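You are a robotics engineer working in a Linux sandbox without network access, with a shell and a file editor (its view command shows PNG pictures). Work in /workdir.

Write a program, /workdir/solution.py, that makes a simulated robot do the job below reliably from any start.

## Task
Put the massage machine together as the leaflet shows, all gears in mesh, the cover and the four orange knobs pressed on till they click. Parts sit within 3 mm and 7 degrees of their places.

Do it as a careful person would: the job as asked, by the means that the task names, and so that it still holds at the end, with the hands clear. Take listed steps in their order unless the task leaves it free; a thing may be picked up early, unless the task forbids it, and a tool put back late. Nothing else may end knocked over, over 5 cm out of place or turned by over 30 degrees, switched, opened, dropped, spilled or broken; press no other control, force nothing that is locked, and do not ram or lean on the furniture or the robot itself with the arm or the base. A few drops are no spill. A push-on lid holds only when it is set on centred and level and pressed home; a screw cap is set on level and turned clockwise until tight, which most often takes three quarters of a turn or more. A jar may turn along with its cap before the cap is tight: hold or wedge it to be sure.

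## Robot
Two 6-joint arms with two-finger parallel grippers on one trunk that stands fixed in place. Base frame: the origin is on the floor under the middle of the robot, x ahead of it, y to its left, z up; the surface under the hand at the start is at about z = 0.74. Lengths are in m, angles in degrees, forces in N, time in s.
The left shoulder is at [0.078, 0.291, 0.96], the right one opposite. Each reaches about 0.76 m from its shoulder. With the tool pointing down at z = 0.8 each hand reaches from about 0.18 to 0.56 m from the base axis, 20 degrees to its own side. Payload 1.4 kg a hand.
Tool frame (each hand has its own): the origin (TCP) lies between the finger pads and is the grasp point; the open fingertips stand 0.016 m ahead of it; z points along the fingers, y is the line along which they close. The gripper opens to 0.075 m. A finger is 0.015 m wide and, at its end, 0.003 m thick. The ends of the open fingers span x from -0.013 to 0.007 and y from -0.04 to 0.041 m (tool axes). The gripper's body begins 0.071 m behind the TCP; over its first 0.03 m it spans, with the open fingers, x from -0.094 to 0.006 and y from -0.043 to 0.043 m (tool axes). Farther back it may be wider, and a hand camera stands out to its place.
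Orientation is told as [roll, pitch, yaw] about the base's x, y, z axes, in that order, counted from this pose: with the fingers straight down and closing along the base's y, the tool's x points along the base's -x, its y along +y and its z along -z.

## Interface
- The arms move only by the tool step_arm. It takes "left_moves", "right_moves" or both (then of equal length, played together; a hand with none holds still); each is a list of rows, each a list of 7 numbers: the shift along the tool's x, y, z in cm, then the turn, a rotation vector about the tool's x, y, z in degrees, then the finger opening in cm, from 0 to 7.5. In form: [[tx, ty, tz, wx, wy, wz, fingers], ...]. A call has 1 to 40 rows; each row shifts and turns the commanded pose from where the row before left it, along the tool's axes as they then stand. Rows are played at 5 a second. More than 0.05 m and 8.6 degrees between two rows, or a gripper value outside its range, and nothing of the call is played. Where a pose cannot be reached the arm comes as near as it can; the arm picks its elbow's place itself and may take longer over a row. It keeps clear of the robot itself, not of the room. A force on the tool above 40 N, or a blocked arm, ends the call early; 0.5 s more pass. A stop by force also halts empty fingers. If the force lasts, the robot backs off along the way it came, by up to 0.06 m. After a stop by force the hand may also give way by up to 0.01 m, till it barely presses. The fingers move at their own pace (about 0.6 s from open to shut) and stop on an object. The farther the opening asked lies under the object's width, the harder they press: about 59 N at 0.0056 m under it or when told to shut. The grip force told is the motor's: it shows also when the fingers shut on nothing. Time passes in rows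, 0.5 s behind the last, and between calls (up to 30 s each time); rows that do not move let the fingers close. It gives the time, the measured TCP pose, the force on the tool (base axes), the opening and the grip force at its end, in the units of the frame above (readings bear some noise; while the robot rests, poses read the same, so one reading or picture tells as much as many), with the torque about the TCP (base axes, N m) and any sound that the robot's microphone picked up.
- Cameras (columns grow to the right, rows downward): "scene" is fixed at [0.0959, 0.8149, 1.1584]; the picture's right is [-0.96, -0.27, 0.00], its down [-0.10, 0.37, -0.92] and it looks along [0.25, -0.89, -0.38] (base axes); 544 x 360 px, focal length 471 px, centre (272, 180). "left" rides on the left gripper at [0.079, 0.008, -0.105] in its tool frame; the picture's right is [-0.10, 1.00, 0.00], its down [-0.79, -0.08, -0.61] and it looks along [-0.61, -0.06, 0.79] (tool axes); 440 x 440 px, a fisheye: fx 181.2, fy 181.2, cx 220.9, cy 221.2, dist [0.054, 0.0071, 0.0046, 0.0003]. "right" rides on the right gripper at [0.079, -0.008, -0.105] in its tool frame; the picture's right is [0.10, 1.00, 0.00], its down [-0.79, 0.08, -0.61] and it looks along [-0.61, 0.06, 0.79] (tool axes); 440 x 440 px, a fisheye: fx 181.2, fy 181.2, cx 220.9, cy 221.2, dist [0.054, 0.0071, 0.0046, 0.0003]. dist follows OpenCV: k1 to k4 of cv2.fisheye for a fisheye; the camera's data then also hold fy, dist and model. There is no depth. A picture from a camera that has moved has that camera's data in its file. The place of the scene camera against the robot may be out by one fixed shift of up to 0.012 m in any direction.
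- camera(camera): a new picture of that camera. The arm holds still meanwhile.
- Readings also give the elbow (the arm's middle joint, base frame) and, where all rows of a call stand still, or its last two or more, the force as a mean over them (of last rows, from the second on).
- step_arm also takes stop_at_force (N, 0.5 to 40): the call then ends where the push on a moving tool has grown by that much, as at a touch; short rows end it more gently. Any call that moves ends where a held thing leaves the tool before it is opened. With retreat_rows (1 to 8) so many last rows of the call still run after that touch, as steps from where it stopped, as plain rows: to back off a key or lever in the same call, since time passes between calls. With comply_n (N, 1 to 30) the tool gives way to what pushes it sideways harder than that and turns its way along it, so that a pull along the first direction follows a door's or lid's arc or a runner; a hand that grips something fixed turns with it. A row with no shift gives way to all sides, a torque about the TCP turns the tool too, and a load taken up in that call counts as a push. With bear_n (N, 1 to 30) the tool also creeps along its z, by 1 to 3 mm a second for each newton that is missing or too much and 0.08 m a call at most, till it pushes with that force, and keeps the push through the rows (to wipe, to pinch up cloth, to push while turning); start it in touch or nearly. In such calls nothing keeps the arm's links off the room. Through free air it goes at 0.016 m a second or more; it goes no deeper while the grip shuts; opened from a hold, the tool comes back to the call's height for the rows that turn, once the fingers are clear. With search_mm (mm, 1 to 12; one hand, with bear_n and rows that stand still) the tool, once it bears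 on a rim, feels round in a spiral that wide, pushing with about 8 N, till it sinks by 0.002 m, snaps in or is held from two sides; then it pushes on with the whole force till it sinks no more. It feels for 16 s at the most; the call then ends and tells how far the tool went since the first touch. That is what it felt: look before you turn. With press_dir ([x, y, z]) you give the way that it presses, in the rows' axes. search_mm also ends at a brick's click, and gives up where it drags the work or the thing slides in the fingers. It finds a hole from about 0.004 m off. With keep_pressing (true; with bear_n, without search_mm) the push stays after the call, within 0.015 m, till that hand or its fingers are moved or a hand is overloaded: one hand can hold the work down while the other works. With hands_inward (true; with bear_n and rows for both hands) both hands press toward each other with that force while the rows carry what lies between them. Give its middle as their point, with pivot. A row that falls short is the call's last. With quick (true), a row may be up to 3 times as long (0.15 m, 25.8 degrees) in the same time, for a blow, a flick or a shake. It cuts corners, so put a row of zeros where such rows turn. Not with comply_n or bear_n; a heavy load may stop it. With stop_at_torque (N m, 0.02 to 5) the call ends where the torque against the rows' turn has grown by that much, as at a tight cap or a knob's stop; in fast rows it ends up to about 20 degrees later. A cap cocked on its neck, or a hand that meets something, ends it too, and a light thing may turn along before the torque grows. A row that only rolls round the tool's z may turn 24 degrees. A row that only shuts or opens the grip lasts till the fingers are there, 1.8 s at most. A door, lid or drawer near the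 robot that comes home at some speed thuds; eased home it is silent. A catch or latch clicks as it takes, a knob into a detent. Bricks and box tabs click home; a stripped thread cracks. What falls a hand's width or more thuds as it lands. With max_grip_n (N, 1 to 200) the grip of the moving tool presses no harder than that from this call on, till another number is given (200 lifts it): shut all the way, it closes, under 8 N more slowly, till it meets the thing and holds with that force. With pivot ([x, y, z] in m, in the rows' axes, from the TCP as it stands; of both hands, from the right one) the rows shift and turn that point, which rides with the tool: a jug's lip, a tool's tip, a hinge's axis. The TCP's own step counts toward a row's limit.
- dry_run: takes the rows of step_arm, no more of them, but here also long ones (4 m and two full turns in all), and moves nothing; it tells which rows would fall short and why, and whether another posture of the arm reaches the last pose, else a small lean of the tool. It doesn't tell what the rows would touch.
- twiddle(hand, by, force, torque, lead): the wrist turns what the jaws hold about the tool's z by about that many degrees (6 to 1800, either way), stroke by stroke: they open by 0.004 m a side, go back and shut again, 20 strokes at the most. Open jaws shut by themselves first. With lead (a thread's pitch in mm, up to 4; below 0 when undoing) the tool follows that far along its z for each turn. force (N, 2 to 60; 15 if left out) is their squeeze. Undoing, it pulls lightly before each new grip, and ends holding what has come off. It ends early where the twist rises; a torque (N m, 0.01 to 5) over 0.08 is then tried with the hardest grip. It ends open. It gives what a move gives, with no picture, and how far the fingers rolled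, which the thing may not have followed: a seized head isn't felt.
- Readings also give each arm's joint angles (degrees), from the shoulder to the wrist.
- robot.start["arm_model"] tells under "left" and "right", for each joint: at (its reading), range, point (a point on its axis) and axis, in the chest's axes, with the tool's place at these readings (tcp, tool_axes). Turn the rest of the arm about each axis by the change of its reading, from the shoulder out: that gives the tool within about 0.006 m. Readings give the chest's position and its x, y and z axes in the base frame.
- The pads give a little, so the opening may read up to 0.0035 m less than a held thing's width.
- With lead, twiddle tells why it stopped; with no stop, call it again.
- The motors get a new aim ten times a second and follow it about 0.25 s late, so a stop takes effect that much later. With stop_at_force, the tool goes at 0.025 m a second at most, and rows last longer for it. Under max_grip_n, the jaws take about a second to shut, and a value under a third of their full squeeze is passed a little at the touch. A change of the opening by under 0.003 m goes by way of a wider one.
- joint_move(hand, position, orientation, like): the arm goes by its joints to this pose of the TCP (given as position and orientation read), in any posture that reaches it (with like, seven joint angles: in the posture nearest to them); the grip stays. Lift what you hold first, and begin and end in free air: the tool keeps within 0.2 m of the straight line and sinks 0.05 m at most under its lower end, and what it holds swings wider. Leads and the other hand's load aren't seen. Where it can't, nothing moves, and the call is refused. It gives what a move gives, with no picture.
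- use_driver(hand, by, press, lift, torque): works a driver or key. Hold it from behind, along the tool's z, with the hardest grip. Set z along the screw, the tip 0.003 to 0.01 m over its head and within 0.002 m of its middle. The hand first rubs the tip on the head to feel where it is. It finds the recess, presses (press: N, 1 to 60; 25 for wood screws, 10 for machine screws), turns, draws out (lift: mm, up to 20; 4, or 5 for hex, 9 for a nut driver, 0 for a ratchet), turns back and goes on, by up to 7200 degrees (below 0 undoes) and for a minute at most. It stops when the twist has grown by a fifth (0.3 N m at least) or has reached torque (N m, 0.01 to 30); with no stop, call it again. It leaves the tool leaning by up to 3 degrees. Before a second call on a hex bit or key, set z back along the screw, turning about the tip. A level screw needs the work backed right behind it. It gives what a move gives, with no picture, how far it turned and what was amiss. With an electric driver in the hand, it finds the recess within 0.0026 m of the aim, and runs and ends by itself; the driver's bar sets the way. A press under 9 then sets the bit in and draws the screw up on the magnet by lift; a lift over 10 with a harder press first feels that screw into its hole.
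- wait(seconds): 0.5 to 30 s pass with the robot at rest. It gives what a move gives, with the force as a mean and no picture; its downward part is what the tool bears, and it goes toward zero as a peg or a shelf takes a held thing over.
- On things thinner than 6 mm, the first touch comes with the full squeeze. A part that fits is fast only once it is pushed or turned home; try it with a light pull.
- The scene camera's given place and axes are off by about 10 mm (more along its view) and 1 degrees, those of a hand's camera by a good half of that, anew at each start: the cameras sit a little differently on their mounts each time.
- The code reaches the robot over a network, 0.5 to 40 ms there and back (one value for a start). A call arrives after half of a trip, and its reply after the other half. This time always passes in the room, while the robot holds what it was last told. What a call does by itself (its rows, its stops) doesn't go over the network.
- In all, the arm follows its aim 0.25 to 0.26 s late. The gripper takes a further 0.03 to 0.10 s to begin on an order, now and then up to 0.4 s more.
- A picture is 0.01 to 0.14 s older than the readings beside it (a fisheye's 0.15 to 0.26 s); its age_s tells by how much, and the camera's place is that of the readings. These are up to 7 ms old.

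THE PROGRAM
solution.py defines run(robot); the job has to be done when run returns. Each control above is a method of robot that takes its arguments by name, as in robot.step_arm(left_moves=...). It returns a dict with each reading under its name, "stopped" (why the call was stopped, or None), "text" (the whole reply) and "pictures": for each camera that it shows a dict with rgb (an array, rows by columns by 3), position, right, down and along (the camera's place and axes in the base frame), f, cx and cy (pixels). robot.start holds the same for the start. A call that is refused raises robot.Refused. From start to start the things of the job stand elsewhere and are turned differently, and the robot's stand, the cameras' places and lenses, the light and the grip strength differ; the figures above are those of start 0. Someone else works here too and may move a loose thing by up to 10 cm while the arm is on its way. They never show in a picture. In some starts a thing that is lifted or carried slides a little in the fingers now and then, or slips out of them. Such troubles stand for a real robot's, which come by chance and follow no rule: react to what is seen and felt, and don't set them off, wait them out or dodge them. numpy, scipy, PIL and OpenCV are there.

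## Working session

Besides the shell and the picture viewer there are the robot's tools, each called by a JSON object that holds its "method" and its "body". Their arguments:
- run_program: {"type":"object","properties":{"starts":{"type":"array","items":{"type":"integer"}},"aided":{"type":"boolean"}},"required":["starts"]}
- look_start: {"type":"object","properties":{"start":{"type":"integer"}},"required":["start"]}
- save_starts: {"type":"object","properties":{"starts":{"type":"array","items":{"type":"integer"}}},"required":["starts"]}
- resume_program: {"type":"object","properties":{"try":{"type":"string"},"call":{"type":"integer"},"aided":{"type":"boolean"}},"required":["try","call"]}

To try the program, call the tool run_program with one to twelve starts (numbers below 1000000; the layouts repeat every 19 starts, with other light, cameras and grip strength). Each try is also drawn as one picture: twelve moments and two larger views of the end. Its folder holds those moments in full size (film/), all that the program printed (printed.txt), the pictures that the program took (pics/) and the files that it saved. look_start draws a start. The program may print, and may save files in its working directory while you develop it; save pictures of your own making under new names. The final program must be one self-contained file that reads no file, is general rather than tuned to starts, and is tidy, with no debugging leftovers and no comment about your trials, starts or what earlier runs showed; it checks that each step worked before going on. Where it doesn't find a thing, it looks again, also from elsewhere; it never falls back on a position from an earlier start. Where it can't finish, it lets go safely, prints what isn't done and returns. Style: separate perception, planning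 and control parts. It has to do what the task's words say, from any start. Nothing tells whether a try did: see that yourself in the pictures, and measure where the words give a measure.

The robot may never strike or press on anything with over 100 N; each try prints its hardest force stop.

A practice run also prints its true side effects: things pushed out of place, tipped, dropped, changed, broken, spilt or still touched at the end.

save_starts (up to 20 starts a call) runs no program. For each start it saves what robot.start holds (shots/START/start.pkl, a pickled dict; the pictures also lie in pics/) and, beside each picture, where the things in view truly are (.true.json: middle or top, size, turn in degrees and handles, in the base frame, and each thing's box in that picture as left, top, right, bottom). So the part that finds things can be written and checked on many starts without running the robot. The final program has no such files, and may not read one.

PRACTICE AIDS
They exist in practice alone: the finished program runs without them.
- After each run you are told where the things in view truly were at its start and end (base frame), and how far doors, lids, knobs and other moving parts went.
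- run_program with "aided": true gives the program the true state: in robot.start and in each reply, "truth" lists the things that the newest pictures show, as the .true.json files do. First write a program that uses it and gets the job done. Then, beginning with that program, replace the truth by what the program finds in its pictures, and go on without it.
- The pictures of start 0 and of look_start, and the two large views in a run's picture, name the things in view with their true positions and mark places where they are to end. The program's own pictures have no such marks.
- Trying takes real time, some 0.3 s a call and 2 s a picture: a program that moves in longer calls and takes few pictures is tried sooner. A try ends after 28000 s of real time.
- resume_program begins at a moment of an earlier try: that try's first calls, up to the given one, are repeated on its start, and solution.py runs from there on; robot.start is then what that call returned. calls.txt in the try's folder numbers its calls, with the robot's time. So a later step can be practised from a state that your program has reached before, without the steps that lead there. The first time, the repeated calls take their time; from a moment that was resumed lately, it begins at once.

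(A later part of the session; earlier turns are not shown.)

```bash
cd /workdir; ls; wc -l src/*.py; cat build.sh
```

```text
build.sh
dev
pics
runs
shots
solution.py
solution_v7_clean.py
src
src_v1
src_v2
src_v3
src_v4
src_v5
src_v6
src_v7
start0
tmp
    10 src/00_head.py
   153 src/10_geometry.py
   216 src/20_edges.py
   130 src/25_solids.py
   119 src/30_shapes.py
   223 src/35_finding.py
   111 src/40_calibration.py
   242 src/45_scene.py
   323 src/50_planning.py
   214 src/60_control.py
   152 src/64_hands.py
   165 src/67_insertion.py
   121 src/70_job.py
  2179 total
#!/bin/bash
# ./build.sh [experiment.py]: concatenates src/*.py (plus dev harness and experiment) into solution.py
cd /workdir
python - "$@" <<'P'
import glob,sys
parts=[open(f).read().rstrip('\n') for f in sorted(glob.glob('src/*.py'))]
lib='\n\n\n'.join(parts)+'\n'
open('dev/lib.py','w').write(lib)
extra=[open(f).read() for f in (['dev/harness.py']+sys.argv[1:] if sys.argv[1:] else [])]
open('solution.py','w').write('\n\n'.join([lib]+extra))
P
```

```bash
cd /workdir; cat src/45_scene.py
```

```text
# ----------------------------------------------------------------------------
# Perception: what is known of the scene, and what a picture adds to it
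# ----------------------------------------------------------------------------
HOUSING_SHAPE = housing_shape()
HOUSING_BOX = Prism(oblong(110, 75, 14.5, (2, 2)), 0, 50)
TABLE_LOW, TABLE_HIGH = np.array([140, -560]), np.array([790, 560])
FIRM = (0.4, 0.3, 0.2, 0.004, 0.02, 0.01)  # how far a held part gives at the fingertips ...
TIPPED = (4, 0.5, 0.2, 0.012, 0.07, 0.015)  # ... and how far once it has tipped


class Part:
    """`place` is in the base frame while the part is loose, the tool's while held, the housing's once mounted."""

    def __init__(self, kind, place):
        self.kind, self.place = kind, place
        self.sure = True  # whether it has been seen where it was expected since it was gripped
        self.votes = np.zeros(6)  # of a drive gear: for the tooth that its square shaft points to

    def hulls(self, frame=np.eye(4)):
        return [apply(frame @ self.place, hull) for hull in self.kind.solid.hulls()]

    def weigh_turn(self, picture, fit):
        """Settles how a drive gear's shaft is turned, by all pictures of it so far."""
        if self.kind is DRIVE:
            self.votes = self.votes + square_votes(picture, fit.seen)
            tooth = self.votes.argmax()
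            self.place, self.votes = self.place @ pose(rot_z(tooth * 15 * DEG)), np.roll(self.votes, -tooth)


def along_pads(tool, distance):
    """A level shift in the direction that the shut fingers leave free."""
    return pose(at=distance * np.cross(tool[:3, 1], (0, 0, 1)))


def parts_in_view(pictures, kind, low, high, count):
    """The parts of this kind between two corners of the table; a motor may also lie on its side."""
    if kind not in (MOTOR, FALLEN):
        return [Part(kind, place) for place in find_parts(pictures, kind, low, high, count)]
    parts = [Part(guise, place) for guise in (MOTOR, FALLEN) for place in find_parts(pictures, guise, low, high, 1)]
    return sorted(parts, key=lambda part: 0.15 * (part.kind is FALLEN) - part.kind.agreement(pictures, part.place))[:1]


class Scene:
    def __init__(self):
        self.calibration = Calibration()
        self.machine_found = False
        self.leaflet = self.platform = None
        self.loose, self.mounted = [], []
        self.footing = []  # spots known to be on the table

    @property
    def housing(self):
        return self.calibration.housing

    @property
    def cover(self):
        return next((part for part in self.mounted if part.kind is COVER), None)

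    def machine_shape(self):
        drives, discs = ([part.place for part in self.mounted if part.kind is kind] for kind in (DRIVE, DISC))
        return closed_shape(drives, discs) if self.cover else HOUSING_SHAPE

    def machine_height(self):
        return max([HOUSING_BOX.high] + [part.place[2, 3] + part.kind.solid.height for part in self.mounted])

    def mounted_hulls(self, kinds=KINDS):
        return [hull for part in self.mounted if part.kind in kinds for hull in part.hulls(self.housing)]

    def foreseen(self, seats, kept):
        """The scene as it will be when these seats are filled, with loose parts of one kind kept."""
        future, kinds = copy.copy(self), {seat.kind for seat in seats} - {kept}
        future.mounted = self.mounted + [Part(seat.kind, seat.drawn) for seat in seats]
        future.loose = [part for part in self.loose if part.kind not in kinds]
        return future

    def track_machine(self, picture, arm):
        """Fits the machine near where it is expected, and learns from it where the hand truly is.

        Returns whether enough of it was seen to be sure of its place.
        """
        seen, doubt = self.calibration.expect(arm.hand, arm.q, arm.play)
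        if not self.machine_found or picture.steepness(self.housing[:3, 3]) < 0.45:
            return False
        clear = picture.without(self.mounted_hulls([KNOB] if self.cover else KINDS))
        fit = fit_edges(clear, seen, self.machine_shape(), 4 * doubt, WIDEST)
        moved = self.calibration.is_news(arm.hand, arm.q, arm.play, fit)
        sure = fit.both_ways(35 if moved else 18) > 0.37 and fit.share(least=90 if moved else 60) > 0.45
        if sure and moved:
            self.calibration.loosen_housing((5, 5, 0.03))
        if sure or (fit.share(least=50) > 0.55 and not moved):
            self.calibration.learn(arm.hand, arm.q, arm.play, fit)
        return sure

    def search_machine(self, picture, arm):
        """Seeks the machine all over the picture."""
        guesses = [flat(x, y, yaw + turn) for x, y, yaw in box_places(picture, TABLE + 51, 10) for turn in (0, np.pi)]
        if self.mounted:
            guesses = [g for g in guesses if np.cos(yaw_of(g) - yaw_of(self.housing)) > 0]
        spread = (30, 30, 3, 0.01, 0.01, 0.1) if self.mounted else (30, 30, 30, 0.1, 0.1, 0.1)
        fits = [fit_edges(picture, inv(picture.pose) @ g, self.machine_shape(), spread, WIDEST) for g in guesses]
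        fits = [f for f in fits if f.share(least=200) > 0.5 and f.both_ways(45) > 0.37
                and (self.mounted or f.share(RIDGE, VALLEY) > 0.35)]
        if not fits:
            return False
        fit = max(fits, key=lambda f: f.share(least=200) + f.share(RIDGE, VALLEY))
        if not self.machine_found or self.calibration.is_news(arm.hand, arm.q, arm.play, fit):
            self.calibration.set_housing(picture.pose @ fit.seen)
        self.calibration.learn(arm.hand, arm.q, arm.play, fit)
        self.machine_found = True
        return True

    def machine_hulls(self):
        return [apply(self.housing, np.vstack([HOUSING_BOX.at(0), HOUSING_BOX.at(54)]))] + self.mounted_hulls()

    def table_only(self, picture):
        """The picture without the machine, the leaflet and the platform."""
        face = leaflet_points(self.leaflet, np.linspace(-215, 215, 12), np.linspace(3, 310, 8)[:, None])
        return picture.without([face.reshape(-1, 3)] + self.machine_hulls()).without_platform(self.platform)

    def view_of(self, picture, place):
        """The picture without what may stand in front of a place on the table."""
        part, eye = apply(inv(self.housing), [place[:3, 3], picture.pose[:3, 3]])[:, :2]
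        in_front = (np.minimum(np.abs(part), eye * np.sign(part)) > HOUSING_BOX.outline.max(0)).any()
        return picture.without([] if in_front else self.machine_hulls()).without_platform(self.platform)

    def past_walls(self, picture, place):
        """The picture without those walls of the housing that may hide a part at this place in it."""
        x, y, z = np.abs(apply(inv(self.housing), place[:3, 3]))
        low, high = (apply(self.housing, HOUSING_BOX.at(level)) for level in (0, HOUSING_BOX.high))
        near = facing((low, np.roll(low, -1, 0) - low), picture.pose[:3, 3]) > 0
        panels = np.stack([low, high, np.roll(high, -1, 0), np.roll(low, -1, 0)], 1)
        return picture.without(panels[near] if x < 105 and y < 70 and z < 42 else [])

    def missing(self, kind):
        return kind.count - sum(part.kind.name == kind.name for part in self.mounted + self.loose)

    def take_stock(self, pictures):
        """Finds all that stands on the table anew."""
        if self.leaflet is None:
            self.leaflet, self.platform = find_leaflet(pictures), find_platform(pictures)
        pictures, self.loose = [self.table_only(picture) for picture in pictures], []
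        for kind in KINDS:
            if self.missing(kind):
                self.loose += parts_in_view(pictures, kind, TABLE_LOW, TABLE_HIGH, self.missing(kind))
        for part, picture in itertools.product([part for part in self.loose if part.kind is DRIVE], pictures):
            fit = DRIVE.fit(picture, part.place, (3, 3, 1, 0.006, 0.006, 0.03))
            if fit.share(least=100) > 0.5 and np.linalg.norm(fit.seen[:3, 3]) < 300:
                part.weigh_turn(picture, fit)
        self.footing += [point[:2] for part in self.loose for point in np.vstack(part.hulls())]

    def see_loose(self, picture, part, turn_known):
        """Fits a loose part where it is expected. Returns whether it is there."""
        picture, kind, place = self.view_of(picture, part.place), part.kind, upright(part.place)
        if turn_known:
            fits = [kind.fit(picture, place @ shift(*at), (4, 4, 1, 0.006, 0.006, 0.05))
                    for at in ((0, 0), *circle(5, count=4))]
            fit = max(fits, key=kind.match)
        else:
            fit = kind.seek(picture, place)
        if kind.match(fit) < 0.67:
            return False
        moved = change(place, fit.place)
        teeth = round(moved[5] / (15 * DEG)) if kind is DRIVE else 0
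        place = upright(fit.place) @ pose(rot_z(-teeth * 15 * DEG))
        fit = kind.fit(picture, place, (6, 6, 1.3, 0.004, 0.004, 0.05), 0.012)
        part.place = upright(fit.place) @ shift(z=fit.place[2, 3] - TABLE)
        part.votes = part.votes * (np.linalg.norm(moved[:2]) < 10)
        part.weigh_turn(picture, fit)
        return True

    def hides(self, picture, part):
        """Whether the platform or the machine covers much of a loose part."""
        pixels = picture.pixels(np.vstack(part.hulls()))
        return self.view_of(picture, part.place).shows(pixels).sum() < 0.6 * picture.shows(pixels).sum()

    def seek_loose(self, picture, part):
        """Seeks a part that is no longer in its place round about it."""
        at = part.place[:2, 3]
        others = [other.place[:2, 3] for other in self.loose if other is not part]
        for found in parts_in_view([self.table_only(picture)], part.kind, at - 130, at + 130, part.kind.count):
            if all(np.linalg.norm(found.place[:2, 3] - other) > 25 for other in others):
                part.kind, part.place, part.votes = found.kind, found.place, found.votes
                return True
        return False

    def see_gripped(self, picture, arm):
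        """Finds how a part that has not been lifted yet lies in the shut fingers."""
        part = arm.load
        part.place[1, 3] -= apply(part.place, (0, 0, part.kind.level))[1]
        places = [along_pads(arm.tool, by) @ arm.tool @ part.place for by in (0, -4, 4)]
        fits = [part.kind.fit(picture, place, (2, 2, 0.7, 0.01, 0.01, 0.1), 0.02) for place in places]
        fit = max(fits, key=lambda f: f.share(least=25) + 0.1 * (f is fits[0]))
        seen = fit.share(least=25) > 0.35 and not self.hides(picture, Part(part.kind, fit.place))
        part.sure = seen and fit is fits[0]
        if seen:
            part.place = inv(arm.tool) @ fit.place
            part.weigh_turn(picture, fit)
        return seen

    def see_held(self, picture, arm):
        """Follows a part that may have slid down or tipped in the fingers. Returns whether it was seen."""
        part, tips = arm.load, arm.tool @ shift(z=14)
        picture = self.past_walls(picture, arm.tool @ part.place)
        place, sliding = arm.tool @ part.place, (0, 0, 3, 0, 0, 0) if part.sure else (2, 2, 3, 0, 0, 0.1)

        def fit(move, spread, size_doubt, passes):
            doubt = doubt_at(inv(place) @ tips, spread) + covariance(sliding)
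            return part.kind.fit(picture, move @ place, doubt, size_doubt, passes)

        fits = [fit(shift(z=-slid), FIRM, 0.04 if part.sure else 0.015, NARROW) for slid in (0, 5, 10)]
        if part.kind is COVER and fits[0].share() < 0.62:
            fits += [fit(tips @ pose(rot_y(tipped * DEG)) @ inv(tips) @ shift(z=-slid), TIPPED, 0.01, WIDEST)
                     for slid in (0, 7, 13) for tipped in range(-32, 33, 8)]
        elif not part.sure:
            fits += [fit(along_pads(arm.tool, by), FIRM, 0.015, NARROW) for by in (-4, 4)]
        best = max(fits, key=lambda f: f.share(least=25) + (0.05 if part.kind is COVER else 0.2) * (f is fits[0]))
        seen = best.share(least=25) > (0.46 if part.kind is COVER else 0.35)
        if seen:
            part.place, part.sure = inv(arm.tool) @ best.place, part.sure or best is fits[0]
        return seen

    def see_in_seat(self, picture, kind, goal):
        """Place in the housing of a part that stands at or straight over its goal, or None."""
        picture = self.past_walls(picture, self.housing @ goal)
        fits = [kind.fit(picture, self.housing @ shift(z=z) @ goal, (0.6, 0.6, 3, 0.01, 0.01, 0.08))
                for z in (0, 5, 10)]
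        fit = max(fits, key=lambda f: f.share(least=25))
        return inv(self.housing) @ fit.place if fit.share(least=25) > 0.3 else None

    def see_disc_turn(self, picture, disc):
        """Finds anew, by its pins and its knobs, how a mounted disc is turned."""
        knobs = [part for part in self.mounted
                 if part.kind is KNOB and np.linalg.norm((part.place - disc.place)[:2, 3]) < DISC.solid.radius]
        shape = disc_shape(DISC.solid, KNOB.solid, [apply(inv(disc.place), knob.place[:3, 3]) for knob in knobs])
        seen = inv(picture.pose) @ self.housing @ disc.place
        fits = [fit_edges(picture, seen @ pose(rot_z(turn * DEG)), shape, (0.7, 0.7, 0.7, 0.015, 0.015, 0.08), NARROW)
                for turn in (0, -8, 8, -16, 16)]
        fit = max(fits, key=lambda f: f.share(LIGHT, RED, least=100) + 0.02 * (f is fits[0]))
        if fit.share(LIGHT, RED, least=100) > 0.1:
            turn = disc.place @ pose(rot_z(yaw_of(inv(seen) @ fit.seen))) @ inv(disc.place)
            for part in knobs + [disc]:
                part.place = turn @ part.place
```

```bash
cd /workdir; cat src/00_head.py src/10_geometry.py src/20_edges.py
```

```text
"""Assembles the massage machine with two arms and their hand cameras."""
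import contextlib
import copy
import dataclasses
import functools
import itertools

import cv2
import numpy as np
from scipy.spatial.transform import Rotation
# ----------------------------------------------------------------------------
# Geometry and kinematics (lengths in mm, angles in radians, poses as 4 x 4)
# ----------------------------------------------------------------------------
DEG = np.pi / 180
SIDE = {"left": 1, "right": -1}
DOWN = np.diag([-1.0, 1.0, -1.0])
TABLE = 740.0
PLATFORM = (800.0, 860.0)  # heights of the slab that carries the arms
WRIST_TO_TCP = np.array([44.0, 0.0, 166.3])
JOINT_LOW = np.radians([-140, -88, -65, -178, -88, -118])
JOINT_HIGH = np.radians([140, 118, 85, -2, 88, 118])


def rot_x(a):
    c, s = np.cos(a), np.sin(a)
    return np.array([[1, 0, 0], [0, c, -s], [0, s, c]])


def rot_y(a):
    c, s = np.cos(a), np.sin(a)
    return np.array([[c, 0, s], [0, 1, 0], [-s, 0, c]])


def rot_z(a):
    c, s = np.cos(a), np.sin(a)
    return np.array([[c, -s, 0], [s, c, 0], [0, 0, 1]])


def pose(rot=None, at=(0, 0, 0)):
    m = np.eye(4)
    if rot is not None:
        m[:3, :3] = rot
    m[:3, 3] = at
    return m


def shift(x=0.0, y=0.0, z=0.0):
    return pose(at=(x, y, z))


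def flat(x, y, yaw=0.0, z=TABLE):
    return pose(rot_z(yaw), (x, y, z))


def inv(m):
    return pose(m[:3, :3].T, -m[:3, :3].T @ m[:3, 3])


def apply(m, points):
    return np.asarray(points, float) @ m[:3, :3].T + m[:3, 3]


def nudge(d):
    """Pose from a shift and a rotation vector."""
    return pose(cv2.Rodrigues(np.array(d[3:], float))[0], d[:3])


def change(a, b):
    """Shift and rotation vector that lead from pose a to pose b, in a's axes."""
    m = inv(a) @ b
    sine = np.array([m[2, 1] - m[1, 2], m[0, 2] - m[2, 0], m[1, 0] - m[0, 1]]) / 2
    size = np.linalg.norm(sine)
    angle = np.arctan2(size, (np.trace(m) - 2) / 2)
    turn = sine * angle / max(size, 1e-15) if angle < 3 else Rotation.from_matrix(m[:3, :3]).as_rotvec()
    return np.concatenate([m[:3, 3], turn])


def between(a, b, u):
    return a @ nudge(change(a, b) * u)


def covariance(spread):
    return np.diag(np.square(spread, dtype=float)) if np.ndim(spread) == 1 else spread


def doubt_at(frame, spread):
    """Covariance of a pose whose doubt is given along and about the axes of a frame fixed to it."""
    r, carry = frame[:3, :3], np.zeros((6, 6))
    carry[:3, :3] = carry[3:, 3:] = r
    carry[:3, 3:] = np.cross(frame[:3, 3], r.T).T
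    return carry @ covariance(spread) @ carry.T


def tilt_of(m):
    return np.arccos(np.clip(m[2, 2], -1, 1))


def yaw_of(m):
    return np.arctan2(m[1, 0], m[0, 0])


def wrap(a, period=2 * np.pi):
    return (a + period / 2) % period - period / 2


def unit(v):
    return v / np.linalg.norm(v, axis=-1, keepdims=True)


def tool_pose(at, yaw=0.0, lean=0.0):
    """Fingers down; with lean they point outward, about the line along which they close."""
    return pose(rot_z(yaw) @ rot_y(-lean) @ DOWN, at)


def shoulder_of(hand):
    return np.array([60.0, 300 * SIDE[hand], 960])


def links(hand, q):
    """Frames of the six joints and of the tool."""
    steps = (pose(rot_z(q[0]), shoulder_of(hand)), pose(rot_y(q[1]), (20, 0, 0)),
             pose(rot_y(q[2]), (0, 0, 264)), pose(rot_y(q[3]), (245, 0, 60)),
             pose(rot_x(q[4]), (0, 0, -74)), pose(rot_z(q[5])), pose(DOWN, DOWN @ WRIST_TO_TCP))
    return list(itertools.accumulate(steps, np.matmul))


def forward(hand, q):
    return links(hand, q)[-1]


def inverse(hand, tool):
    """Joint angles for a tool pose, or None where the arm is too short."""
    w = apply(tool, -WRIST_TO_TCP) - shoulder_of(hand)
    azimuth = np.arctan2(w[1], w[0])
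    m = rot_z(-azimuth) @ tool[:3, :3] @ DOWN
    pitch = np.arctan2(m[0, 2], m[2, 2])
    out, up = np.hypot(w[0], w[1]) - 20 + 74 * np.sin(pitch), w[2] + 74 * np.cos(pitch)
    upper, fore = 264.0, np.hypot(245, 60)
    c = (out ** 2 + up ** 2 - upper ** 2 - fore ** 2) / (2 * upper * fore)
    if abs(c) > 1:
        return None
    bend = np.arccos(c)
    shoulder = np.arctan2(out, up) - np.arctan2(fore * np.sin(bend), upper + fore * c)
    elbow = bend - np.pi / 2 + np.arctan2(60, 245)
    return np.array([azimuth, shoulder, elbow, pitch - shoulder - elbow,
                     -np.arcsin(np.clip(m[1, 2], -1, 1)), np.arctan2(m[1, 0], m[1, 1])])


def joint_room(q):
    """Angle left to the nearest end of a joint's range."""
    return -1.0 if q is None else min((q - JOINT_LOW).min(), (JOINT_HIGH - q).min())


def gravity_torques(frames):
    """Rough torque of the arm's own weight at each joint, in N m."""
    at = [f[:3, 3] for f in frames]
    masses = ((1.0, (at[1] + at[2]) / 2, 1), (1.0, (at[2] + at[3]) / 2, 2), (0.4, at[3], 3),
              (0.4, at[4], 4), (0.7, apply(frames[5], (0, 0, -70)), 5))
    torques = np.zeros(6)
    for j, column in enumerate((2, 1, 1, 1, 0, 2)):
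        arm = sum(m * (p - at[j]) for m, p, k in masses if k >= j) * 9.81e-3
        torques[j] = frames[j][1, column] * arm[0] - frames[j][0, column] * arm[1]
    return torques
# ----------------------------------------------------------------------------
# Perception: pictures, and fitting the edges of a shape to them
# ----------------------------------------------------------------------------
STEP, RIDGE, VALLEY, LIGHT, DARK, COOL, WARM, RED, GREY, NONE = range(10)  # how an edge looks, going inward
WIDE = ((8, 4), (5, 2), (3, 1), (2, 0.6))  # search range and tolerance of each pass, in pixels
NARROW = WIDE[1:]
WIDEST = ((12, 6),) + WIDE


class Picture:
    """A fisheye picture with its lens; `pose` is where the camera is believed to be."""

    def __init__(self, data, gains=(1, 1, 1)):
        u, _, v = np.linalg.svd(np.c_[data["right"], data["down"], data["along"]])
        self.told = pose(u @ v, np.array(data["position"]) * 1000)
        self.pose = self.told
        self.focal, self.dist = data["f"], np.array(data["dist"])
        self.centre = np.array([data["cx"], data["cy"]])
        self.rgb = cv2.GaussianBlur(np.asarray(data["rgb"], np.float32), (0, 0), 0.5) * np.float32(gains)
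        rows, cols = np.indices(self.rgb.shape[:2])
        self.size = len(rows)
        self.inside = np.hypot(cols - (self.size - 1) / 2, rows - (self.size - 1) / 2) < self.size / 2 - 5
        self.usable = self.inside.copy()

    def _stretch(self, angle):
        return np.polyval(np.r_[self.dist[::-1], 1], angle ** 2)

    def project(self, points):
        """Pixels of points given in the camera's axes."""
        r = np.hypot(points[..., 0], points[..., 1]) + 1e-12
        angle = np.arctan2(r, points[..., 2])
        return points[..., :2] * (self.focal * angle * self._stretch(angle) / r)[..., None] + self.centre

    def pixels(self, points):
        return self.project(apply(inv(self.pose), points))

    def rays(self, pixels):
        m = (np.asarray(pixels, float) - self.centre) / self.focal
        d = np.linalg.norm(m, axis=-1, keepdims=True) + 1e-12
        angle = d
        for _ in range(10):
            angle = d / self._stretch(angle)
        return np.concatenate([m * np.sin(angle) / d, np.cos(angle)], -1) @ self.pose[:3, :3].T

    def on_level(self, pixels, z):
        """Where the rays of these pixels meet a height."""
        rays = self.rays(pixels)
        return self.pose[:3, 3] + rays * (z - self.pose[2, 3]) / rays[..., 2:]

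    def sample(self, pixels):
        p = np.asarray(pixels, np.float32)
        grid = p.reshape(-1, p.shape[-2], 2)
        out = cv2.remap(self.rgb, grid, None, cv2.INTER_CUBIC, borderMode=cv2.BORDER_REPLICATE)
        return out.reshape(p.shape[:-1] + (3,))

    def shows(self, pixels):
        p = np.clip(np.rint(pixels), 0, self.size - 1).astype(int)
        return self.usable[p[..., 1], p[..., 0]]

    def steepness(self, points):
        """1 for points straight under the camera, 0 for those level with it."""
        return unit(self.pose[:3, 3] - points)[..., 2]

    def hide(self, outlines, grow=2):
        """Rules out what lies behind these polygons, given in the camera's axes."""
        mask = np.zeros(self.usable.shape, np.uint8)
        for corners in outlines:
            dense = np.linspace(corners, np.roll(corners, -1, 0), 5, endpoint=False, axis=1).reshape(-1, 3)
            cv2.fillPoly(mask, [np.rint(self.project(dense) * 16).astype(np.int32)], 1, shift=4)
        disc = cv2.getStructuringElement(cv2.MORPH_ELLIPSE, (2 * grow + 1,) * 2)
        self.usable = self.usable & (cv2.dilate(mask, disc) == 0)

    def without(self, clouds):
        """The same picture with the convex hulls of these clouds of points in the base frame ruled out."""
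        outlines = []
        for cloud in clouds:
            cloud = apply(inv(self.pose), cloud)
            outlines.append(cloud[cv2.convexHull(self.project(cloud).astype(np.float32), returnPoints=False)[:, 0]])
        other = copy.copy(self)
        other.hide(outlines)
        return other

    def without_platform(self, front):
        """The same picture with all ruled out that the robot's platform may hide."""
        pixels = np.stack(np.meshgrid(*[np.arange(2, self.size, 5)] * 2), -1)
        clear = np.all([apply(inv(front), self.on_level(pixels, z))[..., 0] > 2 for z in PLATFORM], 0)
        other = copy.copy(self)
        other.usable = self.usable & (cv2.resize(clear.astype(np.uint8), self.usable.shape) > 0)
        return other

    def table_gains(self):
        """Gains of the three colours that make the table grey."""
        points = np.stack(np.meshgrid(np.arange(250, 600, 10), np.arange(-250, 400, 10), TABLE), -1)[:, :, 0]
        pixels = self.pixels(points)
        colour = np.median(self.sample(pixels)[self.shows(pixels)], 0) + 1
        return colour.mean() / colour


def edge_candidates(picture, pixels, normals, kinds, reach, count):
    """Offsets and weights of the strongest matching edges across each point."""
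    offsets = np.arange(-reach - 2.5, reach + 2.51, 0.5)
    across = pixels[:, None] + offsets[None, :, None] * normals[:, None]
    along = (normals[:, ::-1] * (1, -1))[:, None]
    colour = sum(picture.sample(across + t * along) for t in (-1.2, 0, 1.2)) / 3
    grey = colour.mean(-1)
    d = colour[:, 6:-4] - colour[:, 4:-6]
    ridge = 0.6 * (grey[:, 5:-5] - (grey[:, 1:-9] + grey[:, 9:-1]) / 2)
    step, light, cool = np.sqrt((d ** 2).mean(-1)), d.mean(-1), 2.5 * (d[..., 2] - d[..., 0])
    looks = [step, ridge, -ridge, light, -light, cool, -cool, 0.8 * (d[..., 0] - d[..., 1]),
             np.maximum(cool, 0.7 * step)]
    row = np.arange(len(kinds))
    strength = np.stack(looks)[kinds, row]
    middle = strength[:, 1:-1]
    peaks = np.zeros_like(strength)
    peaks[:, 1:-1] = np.where((middle > strength[:, :-2]) & (middle >= strength[:, 2:]), middle, 0)
    peaks *= picture.shows(across[:, 5:-5]) / (grey[:, 5:-5] + 25)
    best = np.argsort(-peaks, 1)[:, :count]
    weights = np.clip((peaks[row[:, None], best] - 0.012) / 0.06, 0, 1)
    best = np.clip(best, 1, strength.shape[1] - 2)
    a, b, c = (strength[row[:, None], best + k] for k in (-1, 0, 1))
    return offsets[5 + best] + 0.5 * np.clip(0.5 * (a - c) / np.minimum(a - 2 * b + c, -1e-6), -0.5, 0.5), weights


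class Fit:
    """A shape's pose in a camera's axes, the share of its edges found, and what they tell about the pose."""

    def __init__(self, seen):
        self.seen, self.score, self.count = seen, 0.0, 0
        self.info, self.pull = np.zeros((6, 6)), np.zeros(6)
        self.tangents, self.kinds, self.found = np.zeros((0, 3)), np.zeros(0, int), np.zeros(0)

    def share(self, *kinds, least=30):
        """The score of some kinds of edge alone; it is low where few of them are in view."""
        found = self.found[np.isin(self.kinds, kinds)] if kinds else self.found
        return found.sum() / max(len(found), least)

    def both_ways(self, least):
        """The lower of the scores of the edges that run along the shape's x and along its y."""
        along = self.tangents[:, :2] ** 2
        return (self.found @ along / np.maximum(along.sum(0), least)).min()


def fit_edges(picture, seen, shape, spread, passes=WIDE, prior=None):
    """Moves a shape till its edges lie on the picture's; `spread` is the doubt about the prior pose."""
    prior = seen if prior is None else prior
    stiffness = np.linalg.inv(covariance(spread))
    fit = Fit(seen)
    for reach, tolerance in passes:
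        points, tangents, kinds = shape(inv(fit.seen)[:3, 3])
        pixels = picture.project(apply(fit.seen, points))
        keep = picture.shows(pixels)
        if keep.sum() < 10:
            return Fit(seen)
        points, tangents, kinds, pixels = points[keep], tangents[keep], kinds[keep], pixels[keep]
        normals = unit(picture.project(apply(fit.seen, points + 0.1 * tangents)) - pixels)[:, ::-1] * (1, -1)
        offsets, weights = edge_candidates(picture, pixels, normals, kinds, reach, 3 if reach < 6 else 5)

        def across(moved):
            return ((picture.project(apply(fit.seen, moved)) - pixels) * normals).sum(-1)

        slope = (across(points + 0.01 * np.eye(3)[:, None]) / 0.01).T
        jacobian = np.c_[slope, np.cross(points, slope)]
        for _ in range(4):
            errors = offsets - across(points)[:, None]
            likely = weights * np.exp(-0.5 * (errors / tolerance) ** 2)
            total = likely.sum(1) + 1e-9
            weighted = jacobian.T * (total / (total + 0.3)) / (2 * tolerance) ** 2
            fit.info, pull = weighted @ jacobian, weighted @ ((likely * errors).sum(1) / total)
            step = np.linalg.solve(fit.info + stiffness, pull - stiffness @ change(prior, fit.seen))
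            fit.seen, fit.pull = fit.seen @ nudge(step), pull - fit.info @ step
        fit.tangents, fit.kinds, fit.found = tangents, kinds, likely.max(1)
        fit.score, fit.count = fit.found.mean(), len(points)
    return fit


def best_fit(picture, guesses, shape, spread, passes=WIDE, prior=None):
    return max((fit_edges(picture, g, shape, spread, passes, prior) for g in guesses), key=lambda f: f.score)


def line(a, b, count, kind):
    a, b = np.array(a, float), np.array(b, float)
    points = a + (np.arange(count)[:, None] + 0.5) / count * (b - a)
    return points, np.tile(unit(b - a), (count, 1)), np.full(count, kind)


def arc(centre, radius, z, count, kind, start=0, end=360):
    a = np.radians(start + (end - start) * (np.arange(count) + 0.5) / count)
    points = np.c_[centre[0] + radius * np.cos(a), centre[1] + radius * np.sin(a), np.full(count, z)]
    return points, np.c_[-np.sin(a), np.cos(a), np.zeros(count)], np.full(count, kind)


def join(curves):
    return tuple(np.concatenate(part) for part in zip(*curves))


def only(curve, keep):
    return tuple(part[keep] for part in curve)


def rounded(a, b, radius, z, kind, gap=5.0):
    """Rectangle with half sides a and b and round corners."""
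    curves = []
    for turn, (u, v) in enumerate(((a, b), (b, a), (a, b), (b, a))):
        side = [line((u, radius - v, z), (u, v - radius, z), max(2, int(2 * (v - radius) / gap)), kind)]
        if radius:
            side.append(arc((u - radius, v - radius), radius, z, 5, kind, 0, 90))
        points, tangents, kinds = join(side)
        r = rot_z(turn * np.pi / 2).T
        curves.append((points @ r, tangents @ r, kinds))
    return join(curves)


def facing(curve, eye):
    """How far the upright wall under each point of an outline is turned to the eye."""
    view = unit(eye - curve[0])
    return curve[1][:, 1] * view[:, 0] - curve[1][:, 0] * view[:, 1]
```

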